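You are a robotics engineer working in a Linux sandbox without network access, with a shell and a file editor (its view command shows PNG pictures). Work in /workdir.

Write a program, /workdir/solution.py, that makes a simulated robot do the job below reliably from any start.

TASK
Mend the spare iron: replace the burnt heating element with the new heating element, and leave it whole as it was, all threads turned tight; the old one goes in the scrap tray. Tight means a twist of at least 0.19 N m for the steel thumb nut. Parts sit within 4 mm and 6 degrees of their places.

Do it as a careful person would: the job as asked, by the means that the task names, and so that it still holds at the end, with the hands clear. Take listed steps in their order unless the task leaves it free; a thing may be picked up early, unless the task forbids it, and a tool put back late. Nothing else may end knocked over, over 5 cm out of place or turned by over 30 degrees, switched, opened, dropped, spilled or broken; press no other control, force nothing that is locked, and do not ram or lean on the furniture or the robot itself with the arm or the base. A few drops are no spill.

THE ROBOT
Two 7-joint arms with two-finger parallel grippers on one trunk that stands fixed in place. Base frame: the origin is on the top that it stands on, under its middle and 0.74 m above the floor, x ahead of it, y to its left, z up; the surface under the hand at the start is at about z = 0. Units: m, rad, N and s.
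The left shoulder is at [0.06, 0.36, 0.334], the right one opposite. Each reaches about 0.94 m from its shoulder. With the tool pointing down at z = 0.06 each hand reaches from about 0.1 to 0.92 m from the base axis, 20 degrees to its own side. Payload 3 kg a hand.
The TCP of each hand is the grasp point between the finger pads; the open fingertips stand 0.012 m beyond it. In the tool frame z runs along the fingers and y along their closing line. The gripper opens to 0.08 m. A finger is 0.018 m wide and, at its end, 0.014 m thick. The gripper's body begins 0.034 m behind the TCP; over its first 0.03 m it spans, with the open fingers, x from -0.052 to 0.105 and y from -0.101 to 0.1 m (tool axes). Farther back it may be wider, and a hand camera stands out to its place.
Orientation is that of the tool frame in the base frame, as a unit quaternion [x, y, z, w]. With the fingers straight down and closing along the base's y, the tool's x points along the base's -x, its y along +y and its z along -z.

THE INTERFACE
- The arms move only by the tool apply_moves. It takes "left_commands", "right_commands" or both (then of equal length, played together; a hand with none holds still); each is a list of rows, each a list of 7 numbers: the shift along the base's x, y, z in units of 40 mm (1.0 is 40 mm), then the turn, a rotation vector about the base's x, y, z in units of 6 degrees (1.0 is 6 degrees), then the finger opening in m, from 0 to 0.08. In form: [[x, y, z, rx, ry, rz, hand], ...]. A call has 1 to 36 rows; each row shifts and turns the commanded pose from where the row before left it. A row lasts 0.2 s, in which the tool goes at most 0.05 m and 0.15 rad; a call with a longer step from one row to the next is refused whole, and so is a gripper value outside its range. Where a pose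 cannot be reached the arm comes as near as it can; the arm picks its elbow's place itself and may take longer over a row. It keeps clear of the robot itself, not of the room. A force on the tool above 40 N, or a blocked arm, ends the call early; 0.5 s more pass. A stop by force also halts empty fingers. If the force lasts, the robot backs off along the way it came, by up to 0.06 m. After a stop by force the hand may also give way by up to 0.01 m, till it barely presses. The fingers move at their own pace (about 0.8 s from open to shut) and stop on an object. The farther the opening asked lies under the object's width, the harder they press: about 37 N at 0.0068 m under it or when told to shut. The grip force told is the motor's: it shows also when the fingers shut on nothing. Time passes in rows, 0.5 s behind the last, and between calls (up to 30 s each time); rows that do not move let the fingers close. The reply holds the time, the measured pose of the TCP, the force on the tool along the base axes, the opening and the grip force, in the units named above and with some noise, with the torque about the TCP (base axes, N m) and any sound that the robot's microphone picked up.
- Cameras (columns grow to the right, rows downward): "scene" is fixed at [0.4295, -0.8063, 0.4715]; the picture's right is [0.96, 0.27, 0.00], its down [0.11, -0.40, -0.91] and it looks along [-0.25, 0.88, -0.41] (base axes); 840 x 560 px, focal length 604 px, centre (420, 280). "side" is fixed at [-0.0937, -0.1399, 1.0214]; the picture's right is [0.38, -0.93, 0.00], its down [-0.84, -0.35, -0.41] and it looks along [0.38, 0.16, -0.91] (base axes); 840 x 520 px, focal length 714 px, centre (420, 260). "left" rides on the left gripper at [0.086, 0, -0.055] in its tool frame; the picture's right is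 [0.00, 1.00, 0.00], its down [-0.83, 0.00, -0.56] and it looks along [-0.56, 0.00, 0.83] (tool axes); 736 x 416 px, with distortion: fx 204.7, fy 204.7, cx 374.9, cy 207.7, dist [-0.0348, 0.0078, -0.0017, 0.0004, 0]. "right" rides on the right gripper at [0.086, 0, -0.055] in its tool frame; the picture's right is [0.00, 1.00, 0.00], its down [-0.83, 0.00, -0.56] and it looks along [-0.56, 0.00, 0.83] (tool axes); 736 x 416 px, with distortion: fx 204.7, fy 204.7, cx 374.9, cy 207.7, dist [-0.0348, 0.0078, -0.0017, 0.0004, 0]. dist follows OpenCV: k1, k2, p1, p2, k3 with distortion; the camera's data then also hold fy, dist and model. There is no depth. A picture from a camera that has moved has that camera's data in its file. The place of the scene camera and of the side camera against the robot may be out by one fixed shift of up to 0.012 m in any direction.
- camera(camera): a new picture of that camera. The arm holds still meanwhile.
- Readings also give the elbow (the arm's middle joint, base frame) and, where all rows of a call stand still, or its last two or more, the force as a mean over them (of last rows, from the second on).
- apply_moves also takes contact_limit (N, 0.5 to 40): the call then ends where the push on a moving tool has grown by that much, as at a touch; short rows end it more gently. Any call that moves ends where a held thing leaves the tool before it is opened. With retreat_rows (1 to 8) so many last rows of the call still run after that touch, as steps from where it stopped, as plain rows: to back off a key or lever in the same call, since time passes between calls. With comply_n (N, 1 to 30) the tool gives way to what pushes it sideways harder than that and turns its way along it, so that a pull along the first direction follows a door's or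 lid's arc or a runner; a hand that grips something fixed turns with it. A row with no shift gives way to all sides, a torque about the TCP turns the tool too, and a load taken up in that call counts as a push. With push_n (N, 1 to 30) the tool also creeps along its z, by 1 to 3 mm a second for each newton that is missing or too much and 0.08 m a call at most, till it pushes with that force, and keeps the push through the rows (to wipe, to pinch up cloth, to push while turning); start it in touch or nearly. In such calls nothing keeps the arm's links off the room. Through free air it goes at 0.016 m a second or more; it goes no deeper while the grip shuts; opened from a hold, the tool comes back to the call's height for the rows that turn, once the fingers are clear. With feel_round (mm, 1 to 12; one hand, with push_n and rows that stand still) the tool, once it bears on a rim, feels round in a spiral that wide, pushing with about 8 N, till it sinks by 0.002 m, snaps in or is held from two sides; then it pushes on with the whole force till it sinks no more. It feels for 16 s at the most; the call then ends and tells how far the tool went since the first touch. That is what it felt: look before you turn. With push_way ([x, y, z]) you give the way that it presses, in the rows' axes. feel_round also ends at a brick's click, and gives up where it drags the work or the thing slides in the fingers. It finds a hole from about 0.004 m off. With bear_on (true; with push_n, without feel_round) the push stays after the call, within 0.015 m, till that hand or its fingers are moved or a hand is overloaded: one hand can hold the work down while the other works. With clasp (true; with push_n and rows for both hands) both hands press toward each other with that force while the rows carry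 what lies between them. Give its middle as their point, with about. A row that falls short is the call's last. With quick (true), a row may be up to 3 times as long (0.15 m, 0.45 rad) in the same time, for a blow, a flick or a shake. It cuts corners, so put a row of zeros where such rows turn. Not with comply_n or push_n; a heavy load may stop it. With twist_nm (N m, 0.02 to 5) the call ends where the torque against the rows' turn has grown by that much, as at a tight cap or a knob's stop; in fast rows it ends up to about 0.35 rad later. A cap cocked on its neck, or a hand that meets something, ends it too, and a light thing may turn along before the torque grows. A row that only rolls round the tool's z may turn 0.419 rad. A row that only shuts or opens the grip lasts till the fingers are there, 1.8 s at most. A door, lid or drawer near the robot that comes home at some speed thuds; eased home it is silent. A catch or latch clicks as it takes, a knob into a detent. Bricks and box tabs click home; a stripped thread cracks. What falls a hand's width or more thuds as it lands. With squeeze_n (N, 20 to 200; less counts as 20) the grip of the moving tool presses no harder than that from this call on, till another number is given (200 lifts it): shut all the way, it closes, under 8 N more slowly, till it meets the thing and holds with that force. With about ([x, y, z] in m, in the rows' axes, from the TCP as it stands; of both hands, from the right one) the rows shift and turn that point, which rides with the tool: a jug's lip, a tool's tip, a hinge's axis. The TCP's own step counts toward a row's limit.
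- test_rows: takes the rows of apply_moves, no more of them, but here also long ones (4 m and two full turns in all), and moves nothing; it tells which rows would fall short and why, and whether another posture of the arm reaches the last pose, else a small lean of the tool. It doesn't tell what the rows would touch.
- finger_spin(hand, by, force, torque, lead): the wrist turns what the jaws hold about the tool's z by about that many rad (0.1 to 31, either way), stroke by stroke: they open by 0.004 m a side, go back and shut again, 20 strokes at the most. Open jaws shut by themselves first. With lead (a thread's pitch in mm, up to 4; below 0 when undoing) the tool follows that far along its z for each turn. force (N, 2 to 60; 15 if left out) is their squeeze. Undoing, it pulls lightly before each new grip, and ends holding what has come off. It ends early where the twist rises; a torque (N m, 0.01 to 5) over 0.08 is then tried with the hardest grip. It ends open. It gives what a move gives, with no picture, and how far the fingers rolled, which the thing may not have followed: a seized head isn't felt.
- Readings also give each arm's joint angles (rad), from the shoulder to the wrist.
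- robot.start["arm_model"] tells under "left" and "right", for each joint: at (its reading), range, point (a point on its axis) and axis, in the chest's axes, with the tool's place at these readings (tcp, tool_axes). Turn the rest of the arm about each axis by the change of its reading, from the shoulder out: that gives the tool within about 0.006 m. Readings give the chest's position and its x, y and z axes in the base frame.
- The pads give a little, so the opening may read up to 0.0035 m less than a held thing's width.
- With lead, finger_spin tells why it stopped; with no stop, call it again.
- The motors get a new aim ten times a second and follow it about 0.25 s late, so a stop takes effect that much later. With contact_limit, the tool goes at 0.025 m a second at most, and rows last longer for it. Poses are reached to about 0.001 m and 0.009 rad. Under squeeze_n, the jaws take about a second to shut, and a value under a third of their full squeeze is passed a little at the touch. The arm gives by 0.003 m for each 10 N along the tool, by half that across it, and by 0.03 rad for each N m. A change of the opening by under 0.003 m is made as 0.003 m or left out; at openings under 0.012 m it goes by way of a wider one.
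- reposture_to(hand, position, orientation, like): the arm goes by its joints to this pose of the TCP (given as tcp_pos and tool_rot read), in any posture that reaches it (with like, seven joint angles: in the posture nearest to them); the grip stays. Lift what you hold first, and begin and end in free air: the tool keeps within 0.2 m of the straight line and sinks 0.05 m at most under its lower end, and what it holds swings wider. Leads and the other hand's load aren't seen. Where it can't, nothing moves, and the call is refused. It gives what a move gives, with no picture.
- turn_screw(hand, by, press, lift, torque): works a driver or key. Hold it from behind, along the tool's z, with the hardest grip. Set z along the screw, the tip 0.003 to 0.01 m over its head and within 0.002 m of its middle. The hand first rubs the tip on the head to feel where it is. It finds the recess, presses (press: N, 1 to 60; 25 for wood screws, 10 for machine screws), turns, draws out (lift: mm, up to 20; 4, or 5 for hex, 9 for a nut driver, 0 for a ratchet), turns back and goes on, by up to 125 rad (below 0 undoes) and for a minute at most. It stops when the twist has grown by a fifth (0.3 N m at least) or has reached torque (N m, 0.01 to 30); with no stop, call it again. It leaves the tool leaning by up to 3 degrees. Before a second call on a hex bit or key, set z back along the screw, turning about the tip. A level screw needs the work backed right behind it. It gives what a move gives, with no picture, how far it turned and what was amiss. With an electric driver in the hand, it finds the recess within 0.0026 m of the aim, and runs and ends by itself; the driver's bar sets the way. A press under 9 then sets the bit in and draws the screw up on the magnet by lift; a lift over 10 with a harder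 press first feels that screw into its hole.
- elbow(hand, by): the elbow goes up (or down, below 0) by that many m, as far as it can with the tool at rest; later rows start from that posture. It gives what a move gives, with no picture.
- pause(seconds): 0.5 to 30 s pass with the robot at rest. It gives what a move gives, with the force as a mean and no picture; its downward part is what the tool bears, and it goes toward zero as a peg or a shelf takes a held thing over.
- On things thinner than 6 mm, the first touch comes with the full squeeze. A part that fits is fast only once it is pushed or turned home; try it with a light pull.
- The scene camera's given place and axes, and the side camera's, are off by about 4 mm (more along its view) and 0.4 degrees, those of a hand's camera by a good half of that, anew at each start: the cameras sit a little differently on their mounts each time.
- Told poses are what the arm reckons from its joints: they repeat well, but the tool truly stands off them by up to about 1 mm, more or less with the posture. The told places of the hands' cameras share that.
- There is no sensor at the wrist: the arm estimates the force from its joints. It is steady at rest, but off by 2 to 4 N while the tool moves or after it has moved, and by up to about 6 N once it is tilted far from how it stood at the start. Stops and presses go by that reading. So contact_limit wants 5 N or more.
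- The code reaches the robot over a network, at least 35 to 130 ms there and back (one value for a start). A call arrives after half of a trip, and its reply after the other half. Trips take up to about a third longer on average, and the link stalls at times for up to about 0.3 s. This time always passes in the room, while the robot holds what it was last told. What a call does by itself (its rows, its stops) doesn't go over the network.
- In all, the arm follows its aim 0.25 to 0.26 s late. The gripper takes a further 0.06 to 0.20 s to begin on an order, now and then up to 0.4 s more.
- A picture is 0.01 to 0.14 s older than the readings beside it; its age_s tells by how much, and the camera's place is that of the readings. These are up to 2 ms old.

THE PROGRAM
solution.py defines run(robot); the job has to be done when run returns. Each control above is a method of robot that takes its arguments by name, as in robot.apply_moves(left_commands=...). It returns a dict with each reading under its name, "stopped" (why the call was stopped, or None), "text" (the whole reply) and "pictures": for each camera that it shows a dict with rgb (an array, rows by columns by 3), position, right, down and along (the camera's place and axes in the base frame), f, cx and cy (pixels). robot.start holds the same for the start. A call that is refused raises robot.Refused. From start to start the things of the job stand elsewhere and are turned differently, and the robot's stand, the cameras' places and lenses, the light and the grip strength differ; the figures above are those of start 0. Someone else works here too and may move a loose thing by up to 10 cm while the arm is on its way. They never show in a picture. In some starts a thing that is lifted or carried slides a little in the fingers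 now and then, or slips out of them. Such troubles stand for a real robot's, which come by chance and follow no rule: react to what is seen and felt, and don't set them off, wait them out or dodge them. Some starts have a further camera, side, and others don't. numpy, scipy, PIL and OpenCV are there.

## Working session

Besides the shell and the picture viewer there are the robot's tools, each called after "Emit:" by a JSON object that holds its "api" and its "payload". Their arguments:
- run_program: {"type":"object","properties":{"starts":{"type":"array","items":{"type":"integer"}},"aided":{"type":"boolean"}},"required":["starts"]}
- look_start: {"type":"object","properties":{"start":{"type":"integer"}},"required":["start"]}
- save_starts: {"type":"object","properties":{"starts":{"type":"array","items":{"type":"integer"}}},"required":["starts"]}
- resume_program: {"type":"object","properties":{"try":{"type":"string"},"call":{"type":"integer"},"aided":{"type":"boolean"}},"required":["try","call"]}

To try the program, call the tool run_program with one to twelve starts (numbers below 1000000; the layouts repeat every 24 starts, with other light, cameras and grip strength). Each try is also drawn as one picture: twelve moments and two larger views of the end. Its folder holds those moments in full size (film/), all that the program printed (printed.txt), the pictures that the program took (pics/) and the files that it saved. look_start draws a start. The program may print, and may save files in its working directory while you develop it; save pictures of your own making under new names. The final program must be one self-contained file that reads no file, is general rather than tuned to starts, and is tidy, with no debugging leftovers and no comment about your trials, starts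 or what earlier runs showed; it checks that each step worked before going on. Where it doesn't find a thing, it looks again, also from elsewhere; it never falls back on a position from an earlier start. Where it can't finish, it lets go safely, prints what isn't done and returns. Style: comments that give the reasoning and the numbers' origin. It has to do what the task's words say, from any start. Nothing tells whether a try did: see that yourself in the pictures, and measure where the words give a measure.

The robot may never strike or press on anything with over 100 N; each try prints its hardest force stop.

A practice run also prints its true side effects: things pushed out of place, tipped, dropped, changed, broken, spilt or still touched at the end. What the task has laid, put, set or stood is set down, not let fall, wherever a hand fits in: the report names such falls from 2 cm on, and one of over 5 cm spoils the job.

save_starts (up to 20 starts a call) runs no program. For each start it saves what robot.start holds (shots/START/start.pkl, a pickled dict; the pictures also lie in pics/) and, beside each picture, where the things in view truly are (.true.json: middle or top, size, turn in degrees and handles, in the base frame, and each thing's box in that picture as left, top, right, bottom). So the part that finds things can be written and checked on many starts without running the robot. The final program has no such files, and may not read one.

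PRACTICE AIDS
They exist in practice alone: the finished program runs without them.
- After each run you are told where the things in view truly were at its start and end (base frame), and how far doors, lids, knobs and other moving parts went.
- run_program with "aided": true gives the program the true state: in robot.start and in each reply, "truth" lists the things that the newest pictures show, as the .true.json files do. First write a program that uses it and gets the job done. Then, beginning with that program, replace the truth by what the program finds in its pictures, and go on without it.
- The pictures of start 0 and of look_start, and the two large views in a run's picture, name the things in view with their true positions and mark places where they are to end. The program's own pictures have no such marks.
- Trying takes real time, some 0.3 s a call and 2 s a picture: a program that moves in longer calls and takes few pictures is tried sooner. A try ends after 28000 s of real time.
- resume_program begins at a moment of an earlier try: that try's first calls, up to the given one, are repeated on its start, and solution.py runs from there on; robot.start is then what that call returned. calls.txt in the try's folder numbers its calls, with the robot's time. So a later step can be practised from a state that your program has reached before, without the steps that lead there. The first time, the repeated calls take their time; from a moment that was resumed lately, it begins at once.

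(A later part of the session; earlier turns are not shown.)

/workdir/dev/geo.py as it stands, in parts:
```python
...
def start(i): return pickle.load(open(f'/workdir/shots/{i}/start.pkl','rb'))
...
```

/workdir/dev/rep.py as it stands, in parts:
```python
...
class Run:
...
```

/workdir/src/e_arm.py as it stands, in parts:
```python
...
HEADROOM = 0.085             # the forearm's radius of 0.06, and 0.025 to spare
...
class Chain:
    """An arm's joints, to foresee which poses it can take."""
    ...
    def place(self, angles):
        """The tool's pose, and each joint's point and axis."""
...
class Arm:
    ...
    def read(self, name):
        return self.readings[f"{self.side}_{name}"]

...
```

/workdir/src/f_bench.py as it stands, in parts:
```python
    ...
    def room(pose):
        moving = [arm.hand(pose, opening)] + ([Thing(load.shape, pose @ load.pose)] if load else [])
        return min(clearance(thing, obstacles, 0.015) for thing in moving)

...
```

Emit:
{"api": "run_program", "payload": {"starts": [0,5,6,7,11,18], "aided": true}}

```text
start 0: the program ran to its end; ended at 81 s after 43 calls; force stops 0; side effects: none; picture: runs/021_start0/film.png
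truly, at the start (base frame, m): heating element middle [0.257, -0.294, 0.019], turned 140.0 degrees; iron cover middle [0.235, -0.047, 0.044], turned -90.0 degrees; iron handle middle [0.235, -0.041, 0.089], turned -90.0 degrees; steel thumb nut middle [0.235, 0.008, 0.134], turned -90.0 degrees; steel thumb nut middle [0.235, -0.09, 0.134], turned -90.0 degrees; scrap top [0.274, 0.247, 0.004], turned -108.0 degrees; spare iron leaflet middle [0.516, -0.062, 0.133], turned -89.0 degrees; spare part board middle [0.291, -0.321, 0.004], turned -92.0 degrees; scrap tray middle [0.274, 0.247, 0.015], turned -108.0 degrees; spare iron sole middle [0.235, -0.05, 0.074], turned -90.0 degrees; repair mat middle [0.235, -0.05, 0.008], turned -90.0 degrees
truly, at the end (base frame, m): heating element middle [0.257, -0.294, 0.019], turned 140.0 degrees; iron cover middle [0.235, -0.047, 0.044], turned -90.0 degrees; iron handle middle [0.235, -0.041, 0.089], turned -90.0 degrees; steel thumb nut middle [0.235, 0.008, 0.134], turned -90.0 degrees; steel thumb nut middle [0.235, -0.09, 0.134], turned -90.0 degrees; scrap top [0.274, 0.247, 0.004], turned -108.0 degrees; spare iron sole middle [0.235, -0.05, 0.074], turned -90.0 degrees; repair mat middle [0.235, -0.05, 0.008], turned -90.0 degrees; spare iron leaflet middle [0.516, -0.062, 0.133], turned -89.0 degrees; pressing cloth middle [0.168, -0.563, 0.023], its own corners [[0.121, -0.641, 0.026], [0.22, -0.636, 0.01], [0.213, -0.489, 0.03], [0.079, -0.504, 0.029]], 31% lying open; cloth dish middle [0.17, -0.57, 0.013], turned -90.0 degrees; olive t-shirt middle [0.373, -0.546, 0.049], its own corners (two of the hem, then the upper outer ends) [[0.39, -0.625, 0.006], [0.361, -0.53, 0.005], [0.481, -0.617, 0.017],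 [0.317, -0.61, 0.005]], the middle of its top edge [0.41, -0.463, 0.011], 11% lying open; tee tub middle [0.39, -0.545, 0.04], turned -90.0 degrees; scrap tray middle [0.274, 0.247, 0.015], turned -108.0 degrees; spare part board middle [0.291, -0.321, 0.004], turned -92.0 degrees
6] yaw -18.3 tilt 0.0 ERR [-0.1, 1.1, -0.4] -0.3
[26 p8 41s]    search span 0.16 n 63 cpu 1.5 match 0.72 seen 759 at [259.0, -297.0, 15.0] yaw -129 tilt 3
[26 p8 41s] found new element at [258.5, -297.1, 14.7] yaw -129.1 tilt 3.1 ERR [1.5, -3.1, -4.3] 0.9
[28 p8 49s]    reposture_to {'hand': 'left', 'position': [0.2153259201178216, 0.6447056389945576, 0.308397323891403], 'orientation': [-0.3570769096293729, 0.9340109362061136, -0.010596199973527214, 0.0027151801112754287], 'like': [-0.5, -0.8, -0.55, 2.75, -0.4, 1.15, 0.0]} p=[0.215, 0.6449, 0.3085] F=[-0.2, -0.9, 0.5] w=0.08 STOP= 
[29 p8 52s]    reposture_to {'hand': 'right', 'position': [0.33, -0.14, 0.27], 'orientation': [0.0, 1.0, 0.0, 6.123233995736766e-17], 'like': [-0.04634754347446096, -0.71388062824699, 0.7376137964387205, 2.7479688573062697, 0.5380618805503193, 1.0333964309006591, 0.2591006238252459]} p=[0.3298, -0.1403, 0.2698] F=[-2.6, -0.2, 0.6] w=0.08 STOP= 
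[35 p10 63s]    elbow {'hand': 'right', 'by': np.float64(-0.021051024735171397)} p=[0.2351, -0.0501, 0.1903] F=[-0.9, -0.2, -0.5] w=0.08 STOP= 
[37 p11 65s] calibrated right [ 1.9  0.5 -0.6] [-0.44  0.22  0.01] mat 0.97 sole 0.87 rear nut 0.79 front nut 0.80 handle 0.71 cover 0.77 burnt element 0.00 new element 0.00 mat at [235.0, -50.4, 4.2] yaw 0.0 tilt 0.0 ERR [0.0, -0.4, -3.8] 0.0 sole at [234.9, -50.7, 78.8] yaw 0.0 tilt 0.0 ERR [-0.1, -0.7, 4.8] 0.0
[38 p12 65s]    search span 0.02 n 3 cpu 0.3 match 0.70 seen 1060 at [258.0, -298.0, 15.0] yaw -130 tilt 2
[38 p12 65s] found new element at [258.1, -297.5, 15.2] yaw -130.1 tilt 1.8 ERR [1.1, -3.5, -3.8] -0.1
[40 p12 72s]    elbow {'hand': 'right', 'by': np.float64(0.049211099762183075)} p=[0.3097, -0.12, 0.2698] F=[-2.3, -1.4, -0.9] w=0.08 STOP= 
[42 p12 77s]    reposture_to {'hand': 'right', 'position': [0.21536400338119066, -0.6445431018780569, 0.3084708684211386], 'orientation': [0.35707063438249836, 0.9340136156258944, 0.010554441927124318, 0.0027805831638450487], 'like': [-0.5, -0.8, -0.55, 2.75, -0.4, 1.15, 0.0]} p=[0.2151, -0.6444, 0.3083] F=[-0.3, -0.6, -0.5] w=0.08 STOP= 
[43 p12 81s]    reposture_to {'hand': 'left', 'position': [0.3, 0.0, 0.27], 'orientation': [0.0, 1.0, 0.0, 6.123233995736766e-17], 'like': [-0.06099965299075044, -0.49379695963865355, 1.017466538977396, 2.506660871442815, 0.5087939484785877, 0.9748205229865307, 0.5945850867769711]} p=[0.2996, -0.0005, 0.2699] F=[0.3, -0.5, 0.5] w=0.08 STOP= 
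[43 p12 81s] END last fit [(np.float64(0.59), 1004)] cpu 7 real 68

start 5: the program ran to its end; ended at 78 s after 42 calls; force stops 0; side effects: none; picture: runs/021_start5/film.png
truly, at the start (base frame, m): heating element middle [0.352, -0.385, 0.019], turned -88.0 degrees; iron cover middle [0.335, -0.097, 0.044], turned -90.0 degrees; iron handle middle [0.335, -0.091, 0.089], turned -90.0 degrees; steel thumb nut middle [0.335, -0.042, 0.134], turned -90.0 degrees; steel thumb nut middle [0.335, -0.14, 0.134], turned -90.0 degrees; scrap top [0.396, 0.179, 0.004], turned -84.0 degrees; spare iron leaflet middle [0.597, -0.071, 0.133], turned -89.0 degrees; scrap tray middle [0.396, 0.179, 0.015], turned -84.0 degrees; spare part board middle [0.398, -0.357, 0.004], turned -79.0 degrees; olive t-shirt middle [0.472, -0.596, 0.049], its own corners (two of the hem, then the upper outer ends) [[0.49, -0.675, 0.006], [0.461, -0.58, 0.005], [0.581, -0.667, 0.017], [0.416, -0.66, 0.005]], the middle of its top edge [0.51, -0.513, 0.011], 11% lying open; spare iron sole middle [0.335, -0.1, 0.074], turned -90.0 degrees; tee tub middle [0.49, -0.595, 0.04], turned -90.0 degrees; repair mat middle [0.335, -0.1, 0.008], turned -90.0 degrees
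truly, at the end (base frame, m): heating element middle [0.352, -0.385, 0.019], turned -88.0 degrees; iron cover middle [0.335, -0.097, 0.044], turned -90.0 degrees; iron handle middle [0.335, -0.091, 0.089], turned -90.0 degrees; steel thumb nut middle [0.335, -0.042, 0.134], turned -90.0 degrees; steel thumb nut middle [0.335, -0.14, 0.134], turned -90.0 degrees; scrap top [0.396, 0.179, 0.004], turned -84.0 degrees; spare iron sole middle [0.335, -0.1, 0.074], turned -90.0 degrees; repair mat middle [0.335, -0.1, 0.008], turned -90.0 degrees; pressing cloth middle [0.267, -0.613, 0.023], its own corners [[0.22, -0.691, 0.026], [0.32, -0.686, 0.01], [0.313, -0.539, 0.03], [0.179, -0.554, 0.029]], 31% lying open; cloth dish middle [0.27, -0.62, 0.013], turned -90.0 degrees; scrap tray middle [0.396, 0.179, 0.015], turned -84.0 degrees; spare iron leaflet middle [0.597, -0.071, 0.133], turned -89.0 degrees; olive t-shirt middle [0.472, -0.596, 0.049], its own corners (two of the hem, then the upper outer ends) [[0.49, -0.675, 0.006], [0.461, -0.58, 0.005], [0.581, -0.667, 0.017], [0.416, -0.66, 0.005]], the middle of its top edge [0.51, -0.513, 0.011], 11% lying open; tee tub middle [0.49, -0.595, 0.04], turned -90.0 degrees
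.8, 180.6, 14.5] yaw 5.5 tilt 0.0 ERR [1.8, 1.6, -0.5] -0.5
[25 p8 39s]    search span 0.16 n 63 cpu 1.5 match 0.77 seen 593 at [354.0, -385.0, 16.0] yaw 1 tilt 3
[25 p8 39s] found new element at [353.5, -384.5, 16.3] yaw 1.4 tilt 2.9 ERR [1.5, 0.5, -2.7] -0.6
[27 p8 48s]    reposture_to {'hand': 'left', 'position': [0.21538483210980613, 0.6445806649504102, 0.3083188091407204], 'orientation': [-0.3570712709148054, 0.9340131543275679, -0.010552291950664393, 0.002860797955157978], 'like': [-0.5, -0.8, -0.55, 2.75, -0.4, 1.15, 0.0]} p=[0.2154, 0.6443, 0.3079] F=[1.1, -0.6, 0.0] w=0.0799 STOP= 
[28 p8 51s]    reposture_to {'hand': 'right', 'position': [0.33, -0.14, 0.27], 'orientation': [0.0, 1.0, 0.0, 6.123233995736766e-17], 'like': [-0.046827176999189785, -0.7134891203736801, 0.7379218296840403, 2.7473199592378985, 0.5379529817977965, 1.0334759158244544, 0.2591522920759555]} p=[0.3295, -0.1398, 0.2701] F=[0.3, -0.4, 0.3] w=0.0799 STOP= 
[32 p9 58s]    elbow {'hand': 'right', 'by': np.float64(-0.03148066315689535)} p=[0.336, -0.099, 0.1904] F=[0.8, -0.9, -0.4] w=0.0799 STOP= 
[36 p11 63s] calibrated right [-0.1  0.2  2. ] [-0.08  0.2   0.14] mat 0.97 sole 0.91 rear nut 0.75 front nut 0.77 handle 0.67 cover 0.73 burnt element 0.00 new element 0.00 mat at [335.5, -99.9, 4.1] yaw 0.1 tilt 0.0 ERR [0.5, 0.1, -3.9] 0.1 sole at [335.3, -100.5, 78.8] yaw 0.1 tilt 0.0 ERR [0.3, -0.5, 4.8] 0.1
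[37 p12 63s]    search span 0.02 n 3 cpu 0.3 match 0.80 seen 873 at [353.0, -384.0, 19.0] yaw 2 tilt 1
[37 p12 63s] found new element at [352.7, -384.5, 19.4] yaw 2.2 tilt 0.5 ERR [0.7, 0.5, 0.4] 0.2
[39 p12 70s]    elbow {'hand': 'right', 'by': np.float64(0.04897529057750061)} p=[0.3321, -0.1284, 0.2698] F=[0.6, -0.5, 1.6] w=0.0799 STOP= 
[41 p12 75s]    reposture_to {'hand': 'right', 'position': [0.21522294166038866, -0.6445450647816082, 0.30826700660261985], 'orientation': [0.35705772876955366, 0.9340182424640991, 0.010592634655889504, 0.0027380944560166966], 'like': [-0.5, -0.8, -0.55, 2.75, -0.4, 1.15, 0.0]} p=[0.215, -0.6444, 0.3078] F=[0.1, -1.5, 1.1] w=0.0799 STOP= 
[42 p12 78s]    reposture_to {'hand': 'left', 'position': [0.3, 0.0, 0.27], 'orientation': [0.0, 1.0, 0.0, 6.123233995736766e-17], 'like': [-0.06092635147404925, -0.49389184917197315, 1.0168968460800578, 2.506633089095807, 0.508777410603729, 0.9752770922566548, 0.5941610078796624]} p=[0.2998, -0.0001, 0.2697] F=[0.5, -0.7, 0.3] w=0.0799 STOP= 
[42 p12 78s] END last fit [(np.float64(0.46), 797)] cpu 7 real 66

start 6: the program ran to its end; ended at 87 s after 49 calls; force stops 0; side effects: none; picture: runs/021_start6/film.png
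truly, at the start (base frame, m): heating element middle [0.331, -0.306, 0.016], turned -177.0 degrees; iron cover middle [0.335, -0.047, 0.044], turned -90.0 degrees; iron handle middle [0.335, -0.041, 0.089], turned -90.0 degrees; steel thumb nut middle [0.335, 0.008, 0.134], turned -90.0 degrees; steel thumb nut middle [0.335, -0.09, 0.134], turned -90.0 degrees; scrap top [0.381, 0.261, 0.004], turned -96.0 degrees; spare iron leaflet middle [0.605, -0.067, 0.133], turned -90.0 degrees; spare part board middle [0.425, -0.305, 0.004], turned -94.0 degrees; scrap tray middle [0.381, 0.261, 0.015], turned -96.0 degrees; spare iron sole middle [0.335, -0.05, 0.074], turned -90.0 degrees; repair mat middle [0.335, -0.05, 0.008], turned -90.0 degrees; olive t-shirt middle [0.473, -0.546, 0.049], its own corners (two of the hem, then the upper outer ends) [[0.49, -0.625, 0.006], [0.461, -0.53, 0.005], [0.581, -0.617, 0.017], [0.417, -0.61, 0.005]], the middle of its top edge [0.51, -0.463, 0.011], 11% lying open
truly, at the end (base frame, m): heating element middle [0.331, -0.306, 0.016], turned -177.0 degrees; iron cover middle [0.335, -0.047, 0.044], turned -90.0 degrees; iron handle middle [0.335, -0.041, 0.089], turned -90.0 degrees; steel thumb nut middle [0.335, 0.008, 0.134], turned -90.0 degrees; steel thumb nut middle [0.335, -0.09, 0.134], turned -90.0 degrees; scrap top [0.381, 0.261, 0.004], turned -96.0 degrees; spare iron sole middle [0.335, -0.05, 0.074], turned -90.0 degrees; repair mat middle [0.335, -0.05, 0.008], turned -90.0 degrees; pressing cloth middle [0.268, -0.563, 0.023], its own corners [[0.221, -0.641, 0.026], [0.32, -0.636, 0.01], [0.313, -0.488, 0.03], [0.179, -0.504, 0.029]], 31% lying open; cloth dish middle [0.27, -0.57, 0.013], turned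 -90.0 degrees; spare iron leaflet middle [0.605, -0.067, 0.133], turned -90.0 degrees; olive t-shirt middle [0.473, -0.546, 0.049], its own corners (two of the hem, then the upper outer ends) [[0.49, -0.625, 0.006], [0.461, -0.53, 0.005], [0.581, -0.617, 0.017], [0.417, -0.61, 0.005]], the middle of its top edge [0.51, -0.463, 0.011], 11% lying open; scrap tray middle [0.381, 0.261, 0.015], turned -96.0 degrees; tee tub middle [0.49, -0.545, 0.04], turned -90.0 degrees; spare part board middle [0.425, -0.305, 0.004], turned -94.0 degrees
sture_to {'hand': 'left', 'position': [0.21544495192319835, 0.6445873699517364, 0.30834508071943423], 'orientation': [-0.3570650912151044, 0.9340149860827576, -0.010623332229553226, 0.0027696968635053543], 'like': [-0.5, -0.8, -0.55, 2.75, -0.4, 1.15, 0.0]} p=[0.2153, 0.6447, 0.3083] F=[0.4, 0.7, 0.5] w=0.08 STOP= 
[31 p8 55s]    reposture_to {'hand': 'right', 'position': [0.33, -0.14, 0.27], 'orientation': [0.0, 1.0, 0.0, 6.123233995736766e-17], 'like': [-0.04665272100691418, -0.7135575219307214, 0.738279664660404, 2.747786503675445, 0.5382801244470726, 1.0330939548320204, 0.2592689929685779]} p=[0.3298, -0.1398, 0.2702] F=[0.7, -1.7, 1.4] w=0.08 STOP= 
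[35 p9 61s]    elbow {'hand': 'right', 'by': np.float64(-0.029298279508631064)} p=[0.3357, -0.0486, 0.1901] F=[-0.9, -0.2, 1.7] w=0.08 STOP= 
[39 p10 67s]    elbow {'hand': 'right', 'by': np.float64(-0.028569315929713124)} p=[0.3354, -0.0486, 0.19] F=[-0.4, -0.5, 0.5] w=0.08 STOP= 
[41 p11 70s] calibrated right [0.6 1.2 0.3] [-0.28  0.17  0.07] mat 0.96 sole 0.90 rear nut 0.80 front nut 0.76 handle 0.70 cover 0.77 burnt element 0.00 new element 0.00 mat at [334.9, -48.1, 4.1] yaw -0.2 tilt 0.0 ERR [-0.1, 1.9, -3.9] -0.2 sole at [334.8, -48.6, 78.8] yaw -0.2 tilt 0.0 ERR [-0.2, 1.4, 4.8] -0.2
[42 p12 70s]    search span 0.02 n 3 cpu 0.3 match 0.79 seen 942 at [331.0, -304.0, 16.0] yaw -87 tilt 4
[42 p12 70s] found new element at [331.0, -303.5, 16.4] yaw -87.2 tilt 4.4 ERR [0.0, 2.5, 0.4] -0.2 Ttilt 4
[44 p12 75s]    elbow {'hand': 'right', 'by': np.float64(0.04654507350396064)} p=[0.3333, -0.0888, 0.2699] F=[-0.2, 0.3, 1.2] w=0.08 STOP= 
[46 p12 79s]    elbow {'hand': 'right', 'by': np.float64(0.04421179328725677)} p=[0.3316, -0.1249, 0.2701] F=[-0.4, 1.1, 1.4] w=0.08 STOP= 
[48 p12 84s]    reposture_to {'hand': 'right', 'position': [0.21538992260452147, -0.6444923805544628, 0.3084555909964203], 'orientation': [0.3570587362594957, 0.9340175514969624, 0.010603785115309575, 0.002798588504839854], 'like': [-0.5, -0.8, -0.55, 2.75, -0.4, 1.15, 0.0]} p=[0.2146, -0.6445, 0.308] F=[0.3, 0.7, 1.2] w=0.08 STOP= 
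[49 p12 87s]    reposture_to {'hand': 'left', 'position': [0.3, 0.0, 0.27], 'orientation': [0.0, 1.0, 0.0, 6.123233995736766e-17], 'like': [-0.060549377824391494, -0.49394831320591337, 1.0167935609813643, 2.5071105935143865, 0.5087256083414057, 0.9749450898046907, 0.5943314008415232]} p=[0.2996, -0.0001, 0.27] F=[2.3, 3.1, 0.6] w=0.08 STOP= 
[49 p12 87s] END last fit [(np.float64(0.56), 950)] cpu 8 real 70

start 7: the program ran to its end; ended at 80 s after 40 calls; force stops 0; side effects: none; picture: runs/021_start7/film.png
truly, at the start (base frame, m): heating element middle [0.226, -0.447, 0.019], turned -175.0 degrees; iron cover middle [0.235, -0.147, 0.044], turned -90.0 degrees; iron handle middle [0.235, -0.141, 0.089], turned -90.0 degrees; steel thumb nut middle [0.235, -0.092, 0.134], turned -90.0 degrees; steel thumb nut middle [0.235, -0.19, 0.134], turned -90.0 degrees; scrap top [0.347, 0.156, 0.004], turned -91.0 degrees; spare part board middle [0.253, -0.412, 0.004], turned -83.0 degrees; olive t-shirt middle [0.373, -0.646, 0.049], its own corners (two of the hem, then the upper outer ends) [[0.39, -0.725, 0.006], [0.361, -0.63, 0.005], [0.481, -0.717, 0.017], [0.317, -0.71, 0.005]], the middle of its top edge [0.41, -0.563, 0.011], 11% lying open; spare iron leaflet middle [0.505, -0.214, 0.133], turned -87.0 degrees; tee tub middle [0.39, -0.645, 0.04], turned -90.0 degrees; pressing cloth middle [0.168, -0.663, 0.023], its own corners [[0.121, -0.741, 0.026], [0.22, -0.736, 0.01], [0.213, -0.589, 0.03], [0.079, -0.604, 0.029]], 31% lying open; scrap tray middle [0.347, 0.156, 0.015], turned -91.0 degrees; spare iron sole middle [0.235, -0.15, 0.074], turned -90.0 degrees; cloth dish middle [0.17, -0.67, 0.013], turned -90.0 degrees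; repair mat middle [0.235, -0.15, 0.008], turned -90.0 degrees
truly, at the end (base frame, m): heating element middle [0.226, -0.447, 0.019], turned -175.0 degrees; iron cover middle [0.235, -0.147, 0.044], turned -90.0 degrees; iron handle middle [0.235, -0.141, 0.089], turned -90.0 degrees; steel thumb nut middle [0.235, -0.092, 0.134], turned -90.0 degrees; steel thumb nut middle [0.235, -0.19, 0.134], turned -90.0 degrees; scrap top [0.347, 0.156, 0.004], turned -91.0 degrees; pressing cloth middle [0.168, -0.663, 0.023], its own corners [[0.121, -0.741, 0.026], [0.22, -0.736, 0.01], [0.213, -0.589, 0.03], [0.079, -0.604, 0.029]], 31% lying open; spare iron sole middle [0.235, -0.15, 0.074], turned -90.0 degrees; olive t-shirt middle [0.373, -0.646, 0.049], its own corners (two of the hem, then the upper outer ends) [[0.39, -0.725, 0.006], [0.361, -0.63, 0.005], [0.481, -0.717, 0.017], [0.317, -0.71, 0.005]], the middle of its top edge [0.41, -0.563, 0.011], 11% lying open; cloth dish middle [0.17, -0.67, 0.013], turned -90.0 degrees; scrap tray middle [0.347, 0.156, 0.015], turned -91.0 degrees; repair mat middle [0.235, -0.15, 0.008], turned -90.0 degrees; tee tub middle [0.39, -0.645, 0.04], turned -90.0 degrees; spare iron leaflet middle [0.505, -0.214, 0.133], turned -87.0 degrees; spare part board middle [0.253, -0.412, 0.004], turned -83.0 degrees
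9, 14.4] yaw -1.1 tilt 0.0 ERR [1.6, 3.9, -0.6] -0.1
[23 p8 39s]    search span 0.16 n 63 cpu 1.5 match 0.71 seen 844 at [226.0, -441.0, 23.0] yaw -85 tilt 2
[23 p8 39s] found new element at [225.7, -440.9, 22.9] yaw -84.5 tilt 2.4 ERR [-0.3, 6.1, 3.9] 0.5
[25 p8 48s]    reposture_to {'hand': 'left', 'position': [0.21542807523035756, 0.6446890108522689, 0.30839088008744225], 'orientation': [-0.3570829641245252, 0.9340091876596703, -0.01054102933561011, 0.002735105100655268], 'like': [-0.5, -0.8, -0.55, 2.75, -0.4, 1.15, 0.0]} p=[0.2155, 0.6445, 0.3086] F=[-0.1, -1.4, -0.1] w=0.0799 STOP= 
[26 p8 51s]    reposture_to {'hand': 'right', 'position': [0.33, -0.14, 0.27], 'orientation': [0.0, 1.0, 0.0, 6.123233995736766e-17], 'like': [-0.045680320974700955, -0.7141818704840184, 0.7371945014752261, 2.7483651622198995, 0.5380650112715776, 1.0333809241337242, 0.2592652040575881]} p=[0.3299, -0.1402, 0.2697] F=[0.6, 0.8, -0.1] w=0.0799 STOP= 
[32 p10 62s]    elbow {'hand': 'right', 'by': np.float64(-0.023400149729913333)} p=[0.2549, -0.0985, 0.1905] F=[-0.6, 0.3, -0.4] w=0.0799 STOP= 
[34 p11 64s] calibrated right [ 0.5  1.1 -2.4] [0.07 0.02 0.02] mat 0.97 sole 0.93 rear nut 0.84 front nut 0.70 handle 0.62 cover 0.78 burnt element 0.00 new element 0.00 mat at [235.0, -149.3, 4.1] yaw 0.1 tilt 0.1 ERR [-0.0, 0.7, -3.9] 0.1 sole at [235.0, -149.7, 78.7] yaw 0.2 tilt 0.0 ERR [-0.0, 0.3, 4.7] 0.2
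[35 p12 64s]    search span 0.02 n 3 cpu 0.3 match 0.74 seen 865 at [227.0, -438.0, 23.0] yaw -85 tilt 1
[35 p12 64s] found new element at [227.4, -438.2, 22.8] yaw -84.8 tilt 0.8 ERR [1.4, 8.8, 3.8] 0.2
[37 p12 71s]    elbow {'hand': 'right', 'by': np.float64(0.047489780124786884)} p=[0.3075, -0.1282, 0.2704] F=[-1.4, 0.7, 1.3] w=0.0799 STOP= 
[39 p12 76s]    reposture_to {'hand': 'right', 'position': [0.21549399820067, -0.6444468280622188, 0.3084530892061372], 'orientation': [0.35705668197296414, 0.9340191559520958, 0.010534467438293423, 0.002786964080044586], 'like': [-0.5, -0.8, -0.55, 2.75, -0.4, 1.15, 0.0]} p=[0.2156, -0.6443, 0.3081] F=[1.9, 2.1, 0.8] w=0.0799 STOP= 
[40 p12 80s]    reposture_to {'hand': 'left', 'position': [0.3, 0.0, 0.27], 'orientation': [0.0, 1.0, 0.0, 6.123233995736766e-17], 'like': [-0.06086047981683291, -0.49384068070446946, 1.0172313935283641, 2.5068542982163176, 0.508799451061192, 0.9748982985692618, 0.5945322603369347]} p=[0.3, -0.0002, 0.2699] F=[-0.3, 0.4, -0.7] w=0.0799 STOP= 
[40 p12 80s] END last fit [(np.float64(0.42), 842)] cpu 7 real 68

start 11: the program ran to its end; ended at 79 s after 45 calls; force stops 1, the hardest at 56 N; side effects: none; picture: runs/021_start11/film.png
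truly, at the start (base frame, m): heating element middle [0.281, -0.391, 0.019], turned -164.0 degrees; iron cover middle [0.235, -0.097, 0.044], turned -90.0 degrees; iron handle middle [0.235, -0.091, 0.089], turned -90.0 degrees; steel thumb nut middle [0.235, -0.042, 0.134], turned -90.0 degrees; steel thumb nut middle [0.235, -0.14, 0.134], turned -90.0 degrees; scrap top [0.304, 0.215, 0.004], turned -89.0 degrees; spare iron leaflet middle [0.505, -0.101, 0.133], turned -91.0 degrees; olive t-shirt middle [0.373, -0.596, 0.049], its own corners (two of the hem, then the upper outer ends) [[0.39, -0.675, 0.006], [0.361, -0.58, 0.005], [0.481, -0.667, 0.017], [0.317, -0.66, 0.005]], the middle of its top edge [0.41, -0.513, 0.011], 11% lying open; tee tub middle [0.39, -0.595, 0.04], turned -90.0 degrees; spare part board middle [0.286, -0.354, 0.004], turned -88.0 degrees; spare iron sole middle [0.235, -0.1, 0.074], turned -90.0 degrees; repair mat middle [0.235, -0.1, 0.008], turned -90.0 degrees; scrap tray middle [0.304, 0.215, 0.015], turned -89.0 degrees
truly, at the end (base frame, m): heating element middle [0.281, -0.391, 0.019], turned -164.0 degrees; iron cover middle [0.235, -0.097, 0.044], turned -90.0 degrees; iron handle middle [0.235, -0.091, 0.089], turned -90.0 degrees; steel thumb nut middle [0.235, -0.042, 0.134], turned -90.0 degrees; steel thumb nut middle [0.235, -0.14, 0.134], turned -90.0 degrees; scrap top [0.304, 0.215, 0.004], turned -89.0 degrees; spare iron sole middle [0.235, -0.1, 0.074], turned -90.0 degrees; pressing cloth middle [0.168, -0.613, 0.023], its own corners [[0.121, -0.691, 0.026], [0.22, -0.686, 0.01], [0.213, -0.539, 0.03], [0.079, -0.554, 0.029]], 31% lying open; spare iron leaflet middle [0.505, -0.101, 0.133],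 turned -91.0 degrees; repair mat middle [0.235, -0.1, 0.008], turned -90.0 degrees; olive t-shirt middle [0.373, -0.596, 0.049], its own corners (two of the hem, then the upper outer ends) [[0.39, -0.675, 0.006], [0.361, -0.58, 0.005], [0.481, -0.667, 0.017], [0.317, -0.66, 0.005]], the middle of its top edge [0.41, -0.513, 0.011], 11% lying open; cloth dish middle [0.17, -0.62, 0.013], turned -90.0 degrees; tee tub middle [0.39, -0.595, 0.04], turned -90.0 degrees; scrap tray middle [0.304, 0.215, 0.015], turned -89.0 degrees; spare part board middle [0.286, -0.354, 0.004], turned -88.0 degrees
2 at [282.0, -388.0, 20.0] yaw -74 tilt 1
[28 p8 41s] found new element at [281.8, -388.1, 19.9] yaw -73.9 tilt 0.7 ERR [0.8, 2.9, 0.9] 0.1
[30 p8 50s]    reposture_to {'hand': 'left', 'position': [0.21557587112647947, 0.6445525437062789, 0.30833214099600786], 'orientation': [-0.3570371965832386, 0.9340268346073446, -0.01052905701231135, 0.002729734015878196], 'like': [-0.5, -0.8, -0.55, 2.75, -0.4, 1.15, 0.0]} p=[0.3726, 0.4992, 0.3754] F=[-3.1, 0.1, 2.2] w=0.0799 STOP=stopped (left hand): the force on the tool passed its limit at 56 N (t the left wrist leant on something, up to 7 N
[31 p8 53s]    reposture_to {'hand': 'right', 'position': [0.33, -0.14, 0.27], 'orientation': [0.0, 1.0, 0.0, 6.123233995736766e-17], 'like': [-0.04560834715507689, -0.7137935895288601, 0.7373932404624338, 2.7479692131983358, 0.53795640816876, 1.033335259474816, 0.2594781770601679]} p=[0.3299, -0.1399, 0.2694] F=[-0.3, -1.5, -0.7] w=0.0799 STOP= 
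[37 p10 63s]    elbow {'hand': 'right', 'by': np.float64(-0.020152583299594795)} p=[0.2351, -0.0989, 0.1903] F=[-0.2, -2.0, -0.7] w=0.0799 STOP= 
[39 p11 65s] calibrated right [-0.   0.6  1.1] [-0.14 -0.03 -0.02] mat 0.97 sole 0.91 rear nut 0.72 front nut 0.73 handle 0.64 cover 0.64 burnt element 0.00 new element 0.00 mat at [235.2, -98.9, 4.1] yaw 0.0 tilt 0.0 ERR [0.2, 1.1, -3.9] 0.0 sole at [235.0, -99.9, 78.8] yaw 0.1 tilt 0.0 ERR [0.0, 0.1, 4.8] 0.1
[40 p12 65s]    search span 0.02 n 3 cpu 0.3 match 0.78 seen 972 at [282.0, -387.0, 20.0] yaw -74 tilt 0
[40 p12 65s] found new element at [281.9, -387.1, 20.1] yaw -74.2 tilt 0.2 ERR [0.9, 3.9, 1.1] -0.2
[42 p12 72s]    elbow {'hand': 'right', 'by': np.float64(0.049085192830581326)} p=[0.3085, -0.1317, 0.2696] F=[-0.8, 0.0, -0.7] w=0.0799 STOP= 
[44 p12 77s]    reposture_to {'hand': 'right', 'position': [0.2154754221083204, -0.6445985610418762, 0.3084264518209895], 'orientation': [0.3571385168991466, 0.9339877411513738, 0.010546488779928016, 0.0027840079825724303], 'like': [-0.5, -0.8, -0.55, 2.75, -0.4, 1.15, 0.0]} p=[0.2148, -0.6453, 0.3084] F=[-0.2, 0.5, 0.4] w=0.0799 STOP= 
[45 p12 79s]    reposture_to {'hand': 'left', 'position': [0.3, 0.0, 0.27], 'orientation': [0.0, 1.0, 0.0, 6.123233995736766e-17], 'like': [-0.059653143760826255, -0.4940750043368522, 1.0160811628565098, 2.5073829244084904, 0.5086856520831499, 0.9748831492306869, 0.5946444813392184]} p=[0.2997, 0.0001, 0.2698] F=[1.0, -0.7, 0.1] w=0.0799 STOP= 
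[45 p12 79s] END last fit [(np.float64(0.43), 921)] cpu 8 real 66

start 18: the program ran to its end; ended at 86 s after 52 calls; force stops 0; side effects: none; picture: runs/021_start18/film.png
truly, at the start (base frame, m): heating element middle [0.382, -0.284, 0.017], turned -180.0 degrees; iron cover middle [0.335, 0.003, 0.044], turned -90.0 degrees; iron handle middle [0.335, 0.009, 0.089], turned -90.0 degrees; steel thumb nut middle [0.335, 0.058, 0.134], turned -90.0 degrees; steel thumb nut middle [0.335, -0.04, 0.134], turned -90.0 degrees; scrap top [0.387, 0.322, 0.004], turned -95.0 degrees; spare iron leaflet middle [0.594, 0.073, 0.133], turned -90.0 degrees; scrap tray middle [0.387, 0.322, 0.015], turned -95.0 degrees; spare part board middle [0.476, -0.26, 0.004], turned -94.0 degrees; spare iron sole middle [0.335, 0.0, 0.074], turned -90.0 degrees; repair mat middle [0.335, 0.0, 0.008], turned -90.0 degrees; olive t-shirt middle [0.472, -0.496, 0.049], its own corners (two of the hem, then the upper outer ends) [[0.49, -0.575, 0.006], [0.461, -0.48, 0.005], [0.581, -0.567, 0.017], [0.416, -0.56, 0.005]], the middle of its top edge [0.51, -0.413, 0.011], 11% lying open
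truly, at the end (base frame, m): heating element middle [0.382, -0.284, 0.017], turned -180.0 degrees; iron cover middle [0.335, 0.003, 0.044], turned -90.0 degrees; iron handle middle [0.335, 0.009, 0.089], turned -90.0 degrees; steel thumb nut middle [0.335, 0.058, 0.134], turned -90.0 degrees; steel thumb nut middle [0.335, -0.04, 0.134], turned -90.0 degrees; scrap top [0.387, 0.322, 0.004], turned -95.0 degrees; spare iron sole middle [0.335, 0.0, 0.074], turned -90.0 degrees; repair mat middle [0.335, 0.0, 0.008], turned -90.0 degrees; pressing cloth middle [0.268, -0.513, 0.023], its own corners [[0.221, -0.591, 0.026], [0.32, -0.586, 0.01], [0.313, -0.438, 0.03], [0.179, -0.454, 0.029]], 31% lying open; cloth dish middle [0.27, -0.52, 0.013], turned -90.0 degrees; spare iron leaflet middle [0.594, 0.073, 0.133], turned -90.0 degrees; olive t-shirt middle [0.472, -0.496, 0.049], its own corners (two of the hem, then the upper outer ends) [[0.49, -0.575, 0.006], [0.461, -0.48, 0.005], [0.581, -0.567, 0.017], [0.416, -0.56, 0.005]], the middle of its top edge [0.51, -0.413, 0.011], 11% lying open; spare part board middle [0.476, -0.26, 0.004], turned -94.0 degrees; scrap tray middle [0.387, 0.322, 0.015], turned -95.0 degrees; tee tub middle [0.49, -0.495, 0.04], turned -90.0 degrees
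[0.5, 1.0, -0.1] w=0.08 STOP= 
[31 p8 52s]    reposture_to {'hand': 'right', 'position': [0.33, -0.14, 0.27], 'orientation': [0.0, 1.0, 0.0, 6.123233995736766e-17], 'like': [-0.04510854985328548, -0.7135480011074823, 0.7374217138857244, 2.748498158204042, 0.5379106883116904, 1.0325664692720777, 0.26014160275278847]} p=[0.3297, -0.1401, 0.2697] F=[1.2, 0.0, -1.1] w=0.08 STOP= 
[33 p8 56s]    elbow {'hand': 'right', 'by': np.float64(-0.023843332822089613)} p=[0.3346, 0.0001, 0.2173] F=[2.3, -0.5, -0.9] w=0.08 STOP= 
[37 p9 60s]    elbow {'hand': 'right', 'by': np.float64(-0.025862125522347457)} p=[0.3349, -0.0004, 0.1897] F=[-0.1, 1.3, -0.3] w=0.08 STOP= 
[40 p10 64s]    elbow {'hand': 'right', 'by': np.float64(-0.02079041049936914)} p=[0.3351, -0.0005, 0.19] F=[1.3, 1.7, -1.9] w=0.08 STOP= 
[42 p10 67s]    elbow {'hand': 'right', 'by': np.float64(-0.024731256460137963)} p=[0.3352, -0.0009, 0.19] F=[1.2, -1.7, -1.7] w=0.08 STOP= 
[44 p11 68s] calibrated right [ 0.5 -0.  -6.7] [-0.27  0.11  0.05] mat 0.98 sole 0.91 rear nut 0.79 front nut 0.84 handle 0.71 cover 0.78 burnt element 0.00 new element 0.00 mat at [334.6, -0.0, 4.2] yaw -0.1 tilt 0.0 ERR [-0.4, -0.0, -3.8] -0.1 sole at [334.5, -0.5, 78.8] yaw 0.0 tilt 0.0 ERR [-0.5, -0.5, 4.8] 0.0
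[45 p12 68s]    search span 0.02 n 3 cpu 0.3 match 0.73 seen 1004 at [381.0, -278.0, 20.0] yaw -89 tilt 5
[45 p12 68s] found new element at [381.5, -278.2, 19.9] yaw -89.2 tilt 4.6 ERR [-0.5, 5.8, 2.9] 0.8 Ttilt 4
[47 p12 74s]    elbow {'hand': 'right', 'by': np.float64(0.04764748424538223)} p=[0.3327, -0.0549, 0.2697] F=[1.4, 0.0, -1.1] w=0.08 STOP= 
[49 p12 77s]    elbow {'hand': 'right', 'by': np.float64(0.043024715742912445)} p=[0.3309, -0.1039, 0.2699] F=[2.5, 1.2, 0.0] w=0.08 STOP= 
[51 p12 82s]    reposture_to {'hand': 'right', 'position': [0.21563922567726124, -0.6446766324974412, 0.30863579344647074], 'orientation': [0.35701628870186725, 0.9340339389020424, 0.010592454144883356, 0.002787560917541672], 'like': [-0.5, -0.8, -0.55, 2.75, -0.4, 1.15, 0.0]} p=[0.2155, -0.6445, 0.3085] F=[1.8, 0.7, -0.6] w=0.08 STOP= 
[52 p12 86s]    reposture_to {'hand': 'left', 'position': [0.3, 0.0, 0.27], 'orientation': [0.0, 1.0, 0.0, 6.123233995736766e-17], 'like': [-0.06005555478366054, -0.49387185534236155, 1.0168919914559993, 2.5076775310950703, 0.5090469870826363, 0.974340210042093, 0.5945441483033101]} p=[0.3, 0.0001, 0.2699] F=[-1.2, 1.0, 0.4] w=0.08 STOP= 
[52 p12 86s] END last fit [(np.float64(0.53), 1026)] cpu 7 real 70
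```

```bash
cd /workdir/dev && cat > t15.py <<'E'
from rep import *
np.set_printoptions(precision=3,suppress=True,linewidth=200)
exec(open('/workdir/src/g_job.py').read())
for n in (0,5,6,7,11,18):
    r=Run(f'021_start{n}')
    ch={h:Chain(r.start['arm_model'][h],np.array(r.start['chest position'])) for h in('left','right')}
    for i,(name,k,rep) in enumerate(r.log):
        if name=='reposture_to':
            h=k['hand'];c=ch[h];q0=np.array(r.reads[i-1][h+'_joint angles']);q1=np.array(rep[h+'_joint angles']);qq=np.array(k['like'])
            path=[q0+(qq-q0)*t for t in np.linspace(0,1,21)]
            head=[c.room(q)[7]+HEADROOM for q in path];tz=[c.place(q)[0][2,3] for q in path]
            print(n,i+1,h,'head %.0f'%(min(head)*1000),'tcp z %.2f..%.2f'%(min(tz),max(tz)),'dt %.1f'%(rep['t']-r.reads[i-1]['t']),q0,'end err',np.abs(q1-qq).max().round(3))
            if rep['stopped']: print(rep['text'][:1500]);print(q1,c.room(q1)[7]+HEADROOM,(q1-q0)/(qq-q0))
E
python3 t15.py; ls ../runs/021_start11/film
```

```text
0 3 right head 137 tcp z 0.29..0.32 dt 1.9 [ 0.195 -0.695  0.168  2.815  0.126  1.018  0.258] end err 0.015
0 4 left head 117 tcp z 0.27..0.30 dt 2.2 [ 0.504 -0.424  0.199  2.615  0.099  0.948  0.628] end err 0.007
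0 28 left head 95 tcp z 0.27..0.36 dt 3.3 [-0.098 -0.525  1.049  2.503  0.55   0.995  0.56 ] end err 0.015
0 29 right head 126 tcp z 0.27..0.34 dt 2.9 [-0.515 -0.798 -0.538  2.752 -0.389  1.147 -0.014] end err 0.026
0 42 right head 123 tcp z 0.27..0.34 dt 3.0 [-0.108 -0.752  0.798  2.742  0.592  1.059  0.218] end err 0.017
0 43 left head 95 tcp z 0.27..0.36 dt 3.3 [-0.515 -0.792 -0.538  2.749 -0.387  1.147 -0.012] end err 0.006
5 3 right head 64 tcp z 0.29..0.32 dt 1.6 [ 0.028 -0.291 -0.01   2.505 -0.003  0.927  0.021] end err 0.015
5 4 left head 68 tcp z 0.27..0.31 dt 2.2 [ 0.398 -0.227  0.141  2.436  0.04   0.932  0.513] end err 0.006
5 27 left head 95 tcp z 0.27..0.37 dt 3.4 [-0.168 -0.59   1.11   2.494  0.618  1.03   0.515] end err 0.017
5 28 right head 126 tcp z 0.27..0.34 dt 2.8 [-0.515 -0.794 -0.536  2.752 -0.393  1.147 -0.007] end err 0.03
5 41 right head 121 tcp z 0.27..0.35 dt 3.0 [-0.206 -0.824  0.88   2.733  0.688  1.115  0.141] end err 0.019
5 42 left head 96 tcp z 0.27..0.36 dt 3.3 [-0.517 -0.794 -0.534  2.752 -0.387  1.145 -0.016] end err 0.002
6 3 right head 132 tcp z 0.29..0.31 dt 2.5 [ 0.525 -0.644 -0.084  2.787 -0.061  0.997  0.496] end err 0.015
6 4 left head 50 tcp z 0.27..0.31 dt 2.2 [ 0.199 -0.202  0.115  2.412  0.028  0.932  0.297] end err 0.004
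6 30 left head 95 tcp z 0.27..0.37 dt 3.4 [-0.161 -0.583  1.103  2.496  0.618  1.028  0.517] end err 0.018
6 31 right head 125 tcp z 0.27..0.34 dt 2.9 [-0.515 -0.792 -0.538  2.749 -0.387  1.148 -0.009] end err 0.019
6 48 right head 122 tcp z 0.27..0.35 dt 3.1 [-0.161 -0.791  0.845  2.738  0.642  1.089  0.175] end err 0.017
6 49 left head 96 tcp z 0.27..0.36 dt 3.3 [-0.518 -0.794 -0.532  2.752 -0.389  1.143 -0.01 ] end err 0.005
7 3 right head 159 tcp z 0.29..0.31 dt 2.0 [ 0.124 -0.78  -0.363  2.84  -0.29   1.068  0.002] end err 0.015
7 4 left head 109 tcp z 0.27..0.29 dt 1.2 [ 0.003 -0.243  0.864  2.356  0.225  0.958  0.723] end err 0.01
7 25 left head 95 tcp z 0.27..0.37 dt 3.5 [-0.18  -0.606  1.121  2.496  0.637  1.038  0.499] end err 0.017
7 26 right head 126 tcp z 0.27..0.34 dt 2.9 [-0.513 -0.796 -0.536  2.751 -0.391  1.148 -0.007] end err 0.029
7 39 right head 122 tcp z 0.27..0.35 dt 3.0 [-0.147 -0.782  0.833  2.738  0.625  1.086  0.185] end err 0.014
7 40 left head 95 tcp z 0.27..0.36 dt 3.4 [-0.517 -0.794 -0.534  2.751 -0.387  1.147 -0.01 ] end err 0.003
11 3 right head 120 tcp z 0.29..0.31 dt 1.9 [ 0.223 -0.583 -0.417  2.705 -0.267  0.991  0.016] end err 0.003
11 4 left head 109 tcp z 0.27..0.29 dt 1.5 [ 0.267 -0.276  0.564  2.442  0.18   0.942  0.709] end err 0.005
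11 30 left head 92 tcp z 0.27..0.38 dt 2.7 [-0.248 -0.682  1.166  2.485  0.723  1.091  0.433] end err 0.567
t: 49.8
left_tcp_pos: [0.3726, 0.4992, 0.3754]
left_tool_rot: [-0.26, 0.964, 0.019, 0.05]
left_contact_force: [-3.1, 0.1, 2.2]
left_moment: [-0.07, -0.34, -0.19]
left_gripper_width: 0.0799
left_finger_force: 0.1
left_joint angles: [-0.428, -0.756, 0.017, 2.662, -0.01, 1.129, 0.117]
left_elbow: [-0.0821, 0.294, 0.6211]
right_tcp_pos: [0.2154, -0.6446, 0.3079]
right_tool_rot: [0.355, 0.935, 0.008, 0.003]
right_contact_force: [-0.7, -0.8, -0.5]
right_moment: [-0.05, -0.1, 0.18]
right_gripper_width: 0.0799
right_finger_force: 0.0
right_joint angles: [-0.501, -0.801, -0.548, 2.752, -0.403, 1.147, -0.003]
right_elbow: [-0.1171, -0.312, 0.6048]
the left wrist leant on something, up to 7 N
chest position: [0.0, -0.0, 0.334]
chest axes: [[1.0, 0.0002, 0.0], [-0.0002, 1.0, 0.0], [0.0, 0.0, 1.0]]
stops so far: 1, the hardest at 56 N
stopped (left hand): the force on the tool passed its limit at 56 N (the readings are from after the stop); the commanded pose is now the measured one
[-0.428 -0.756  0.017  2.662 -0.01   1.129  0.117] 0.10318640503976667 [0.714 0.627 0.67  0.668 0.653 0.644 0.73 ]
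11 31 right head 126 tcp z 0.27..0.34 dt 2.8 [-0.501 -0.801 -0.548  2.752 -0.403  1.147 -0.003] end err 0.022
11 44 right head 123 tcp z 0.27..0.34 dt 3.0 [-0.108 -0.752  0.794  2.742  0.593  1.063  0.208] end err 0.007
11 45 left head 94 tcp z 0.27..0.38 dt 2.3 [-0.428 -0.756  0.019  2.663 -0.012  1.129  0.119] end err 0.008
18 3 right head 113 tcp z 0.29..0.31 dt 2.5 [ 0.51  -0.522  0.028  2.7    0.017  0.963  0.524] end err 0.011
18 4 left head 99 tcp z 0.27..0.30 dt 2.2 [ 0.18  -0.438  0.152  2.63   0.079  0.946  0.269] end err 0.005
18 30 left head 93 tcp z 0.27..0.38 dt 3.5 [-0.222 -0.644  1.148  2.485  0.677  1.065  0.466] end err 0.003
18 31 right head 125 tcp z 0.27..0.34 dt 2.7 [-0.51  -0.791 -0.539  2.747 -0.389  1.148 -0.009] end err 0.029
18 51 right head 120 tcp z 0.27..0.35 dt 3.1 [-0.204 -0.819  0.878  2.731  0.681  1.119  0.143] end err 0.015
18 52 left head 95 tcp z 0.27..0.36 dt 3.3 [-0.497 -0.803 -0.548  2.751 -0.403  1.152  0.003] end err 0.005
00_0s.png
01_6s.png
02_18s.png
03_25s.png
04_30s.png
05_36s.png
06_47s.png
07_53s.png
08_59s.png
09_65s.png
10_77s.png
11_79s.png
```

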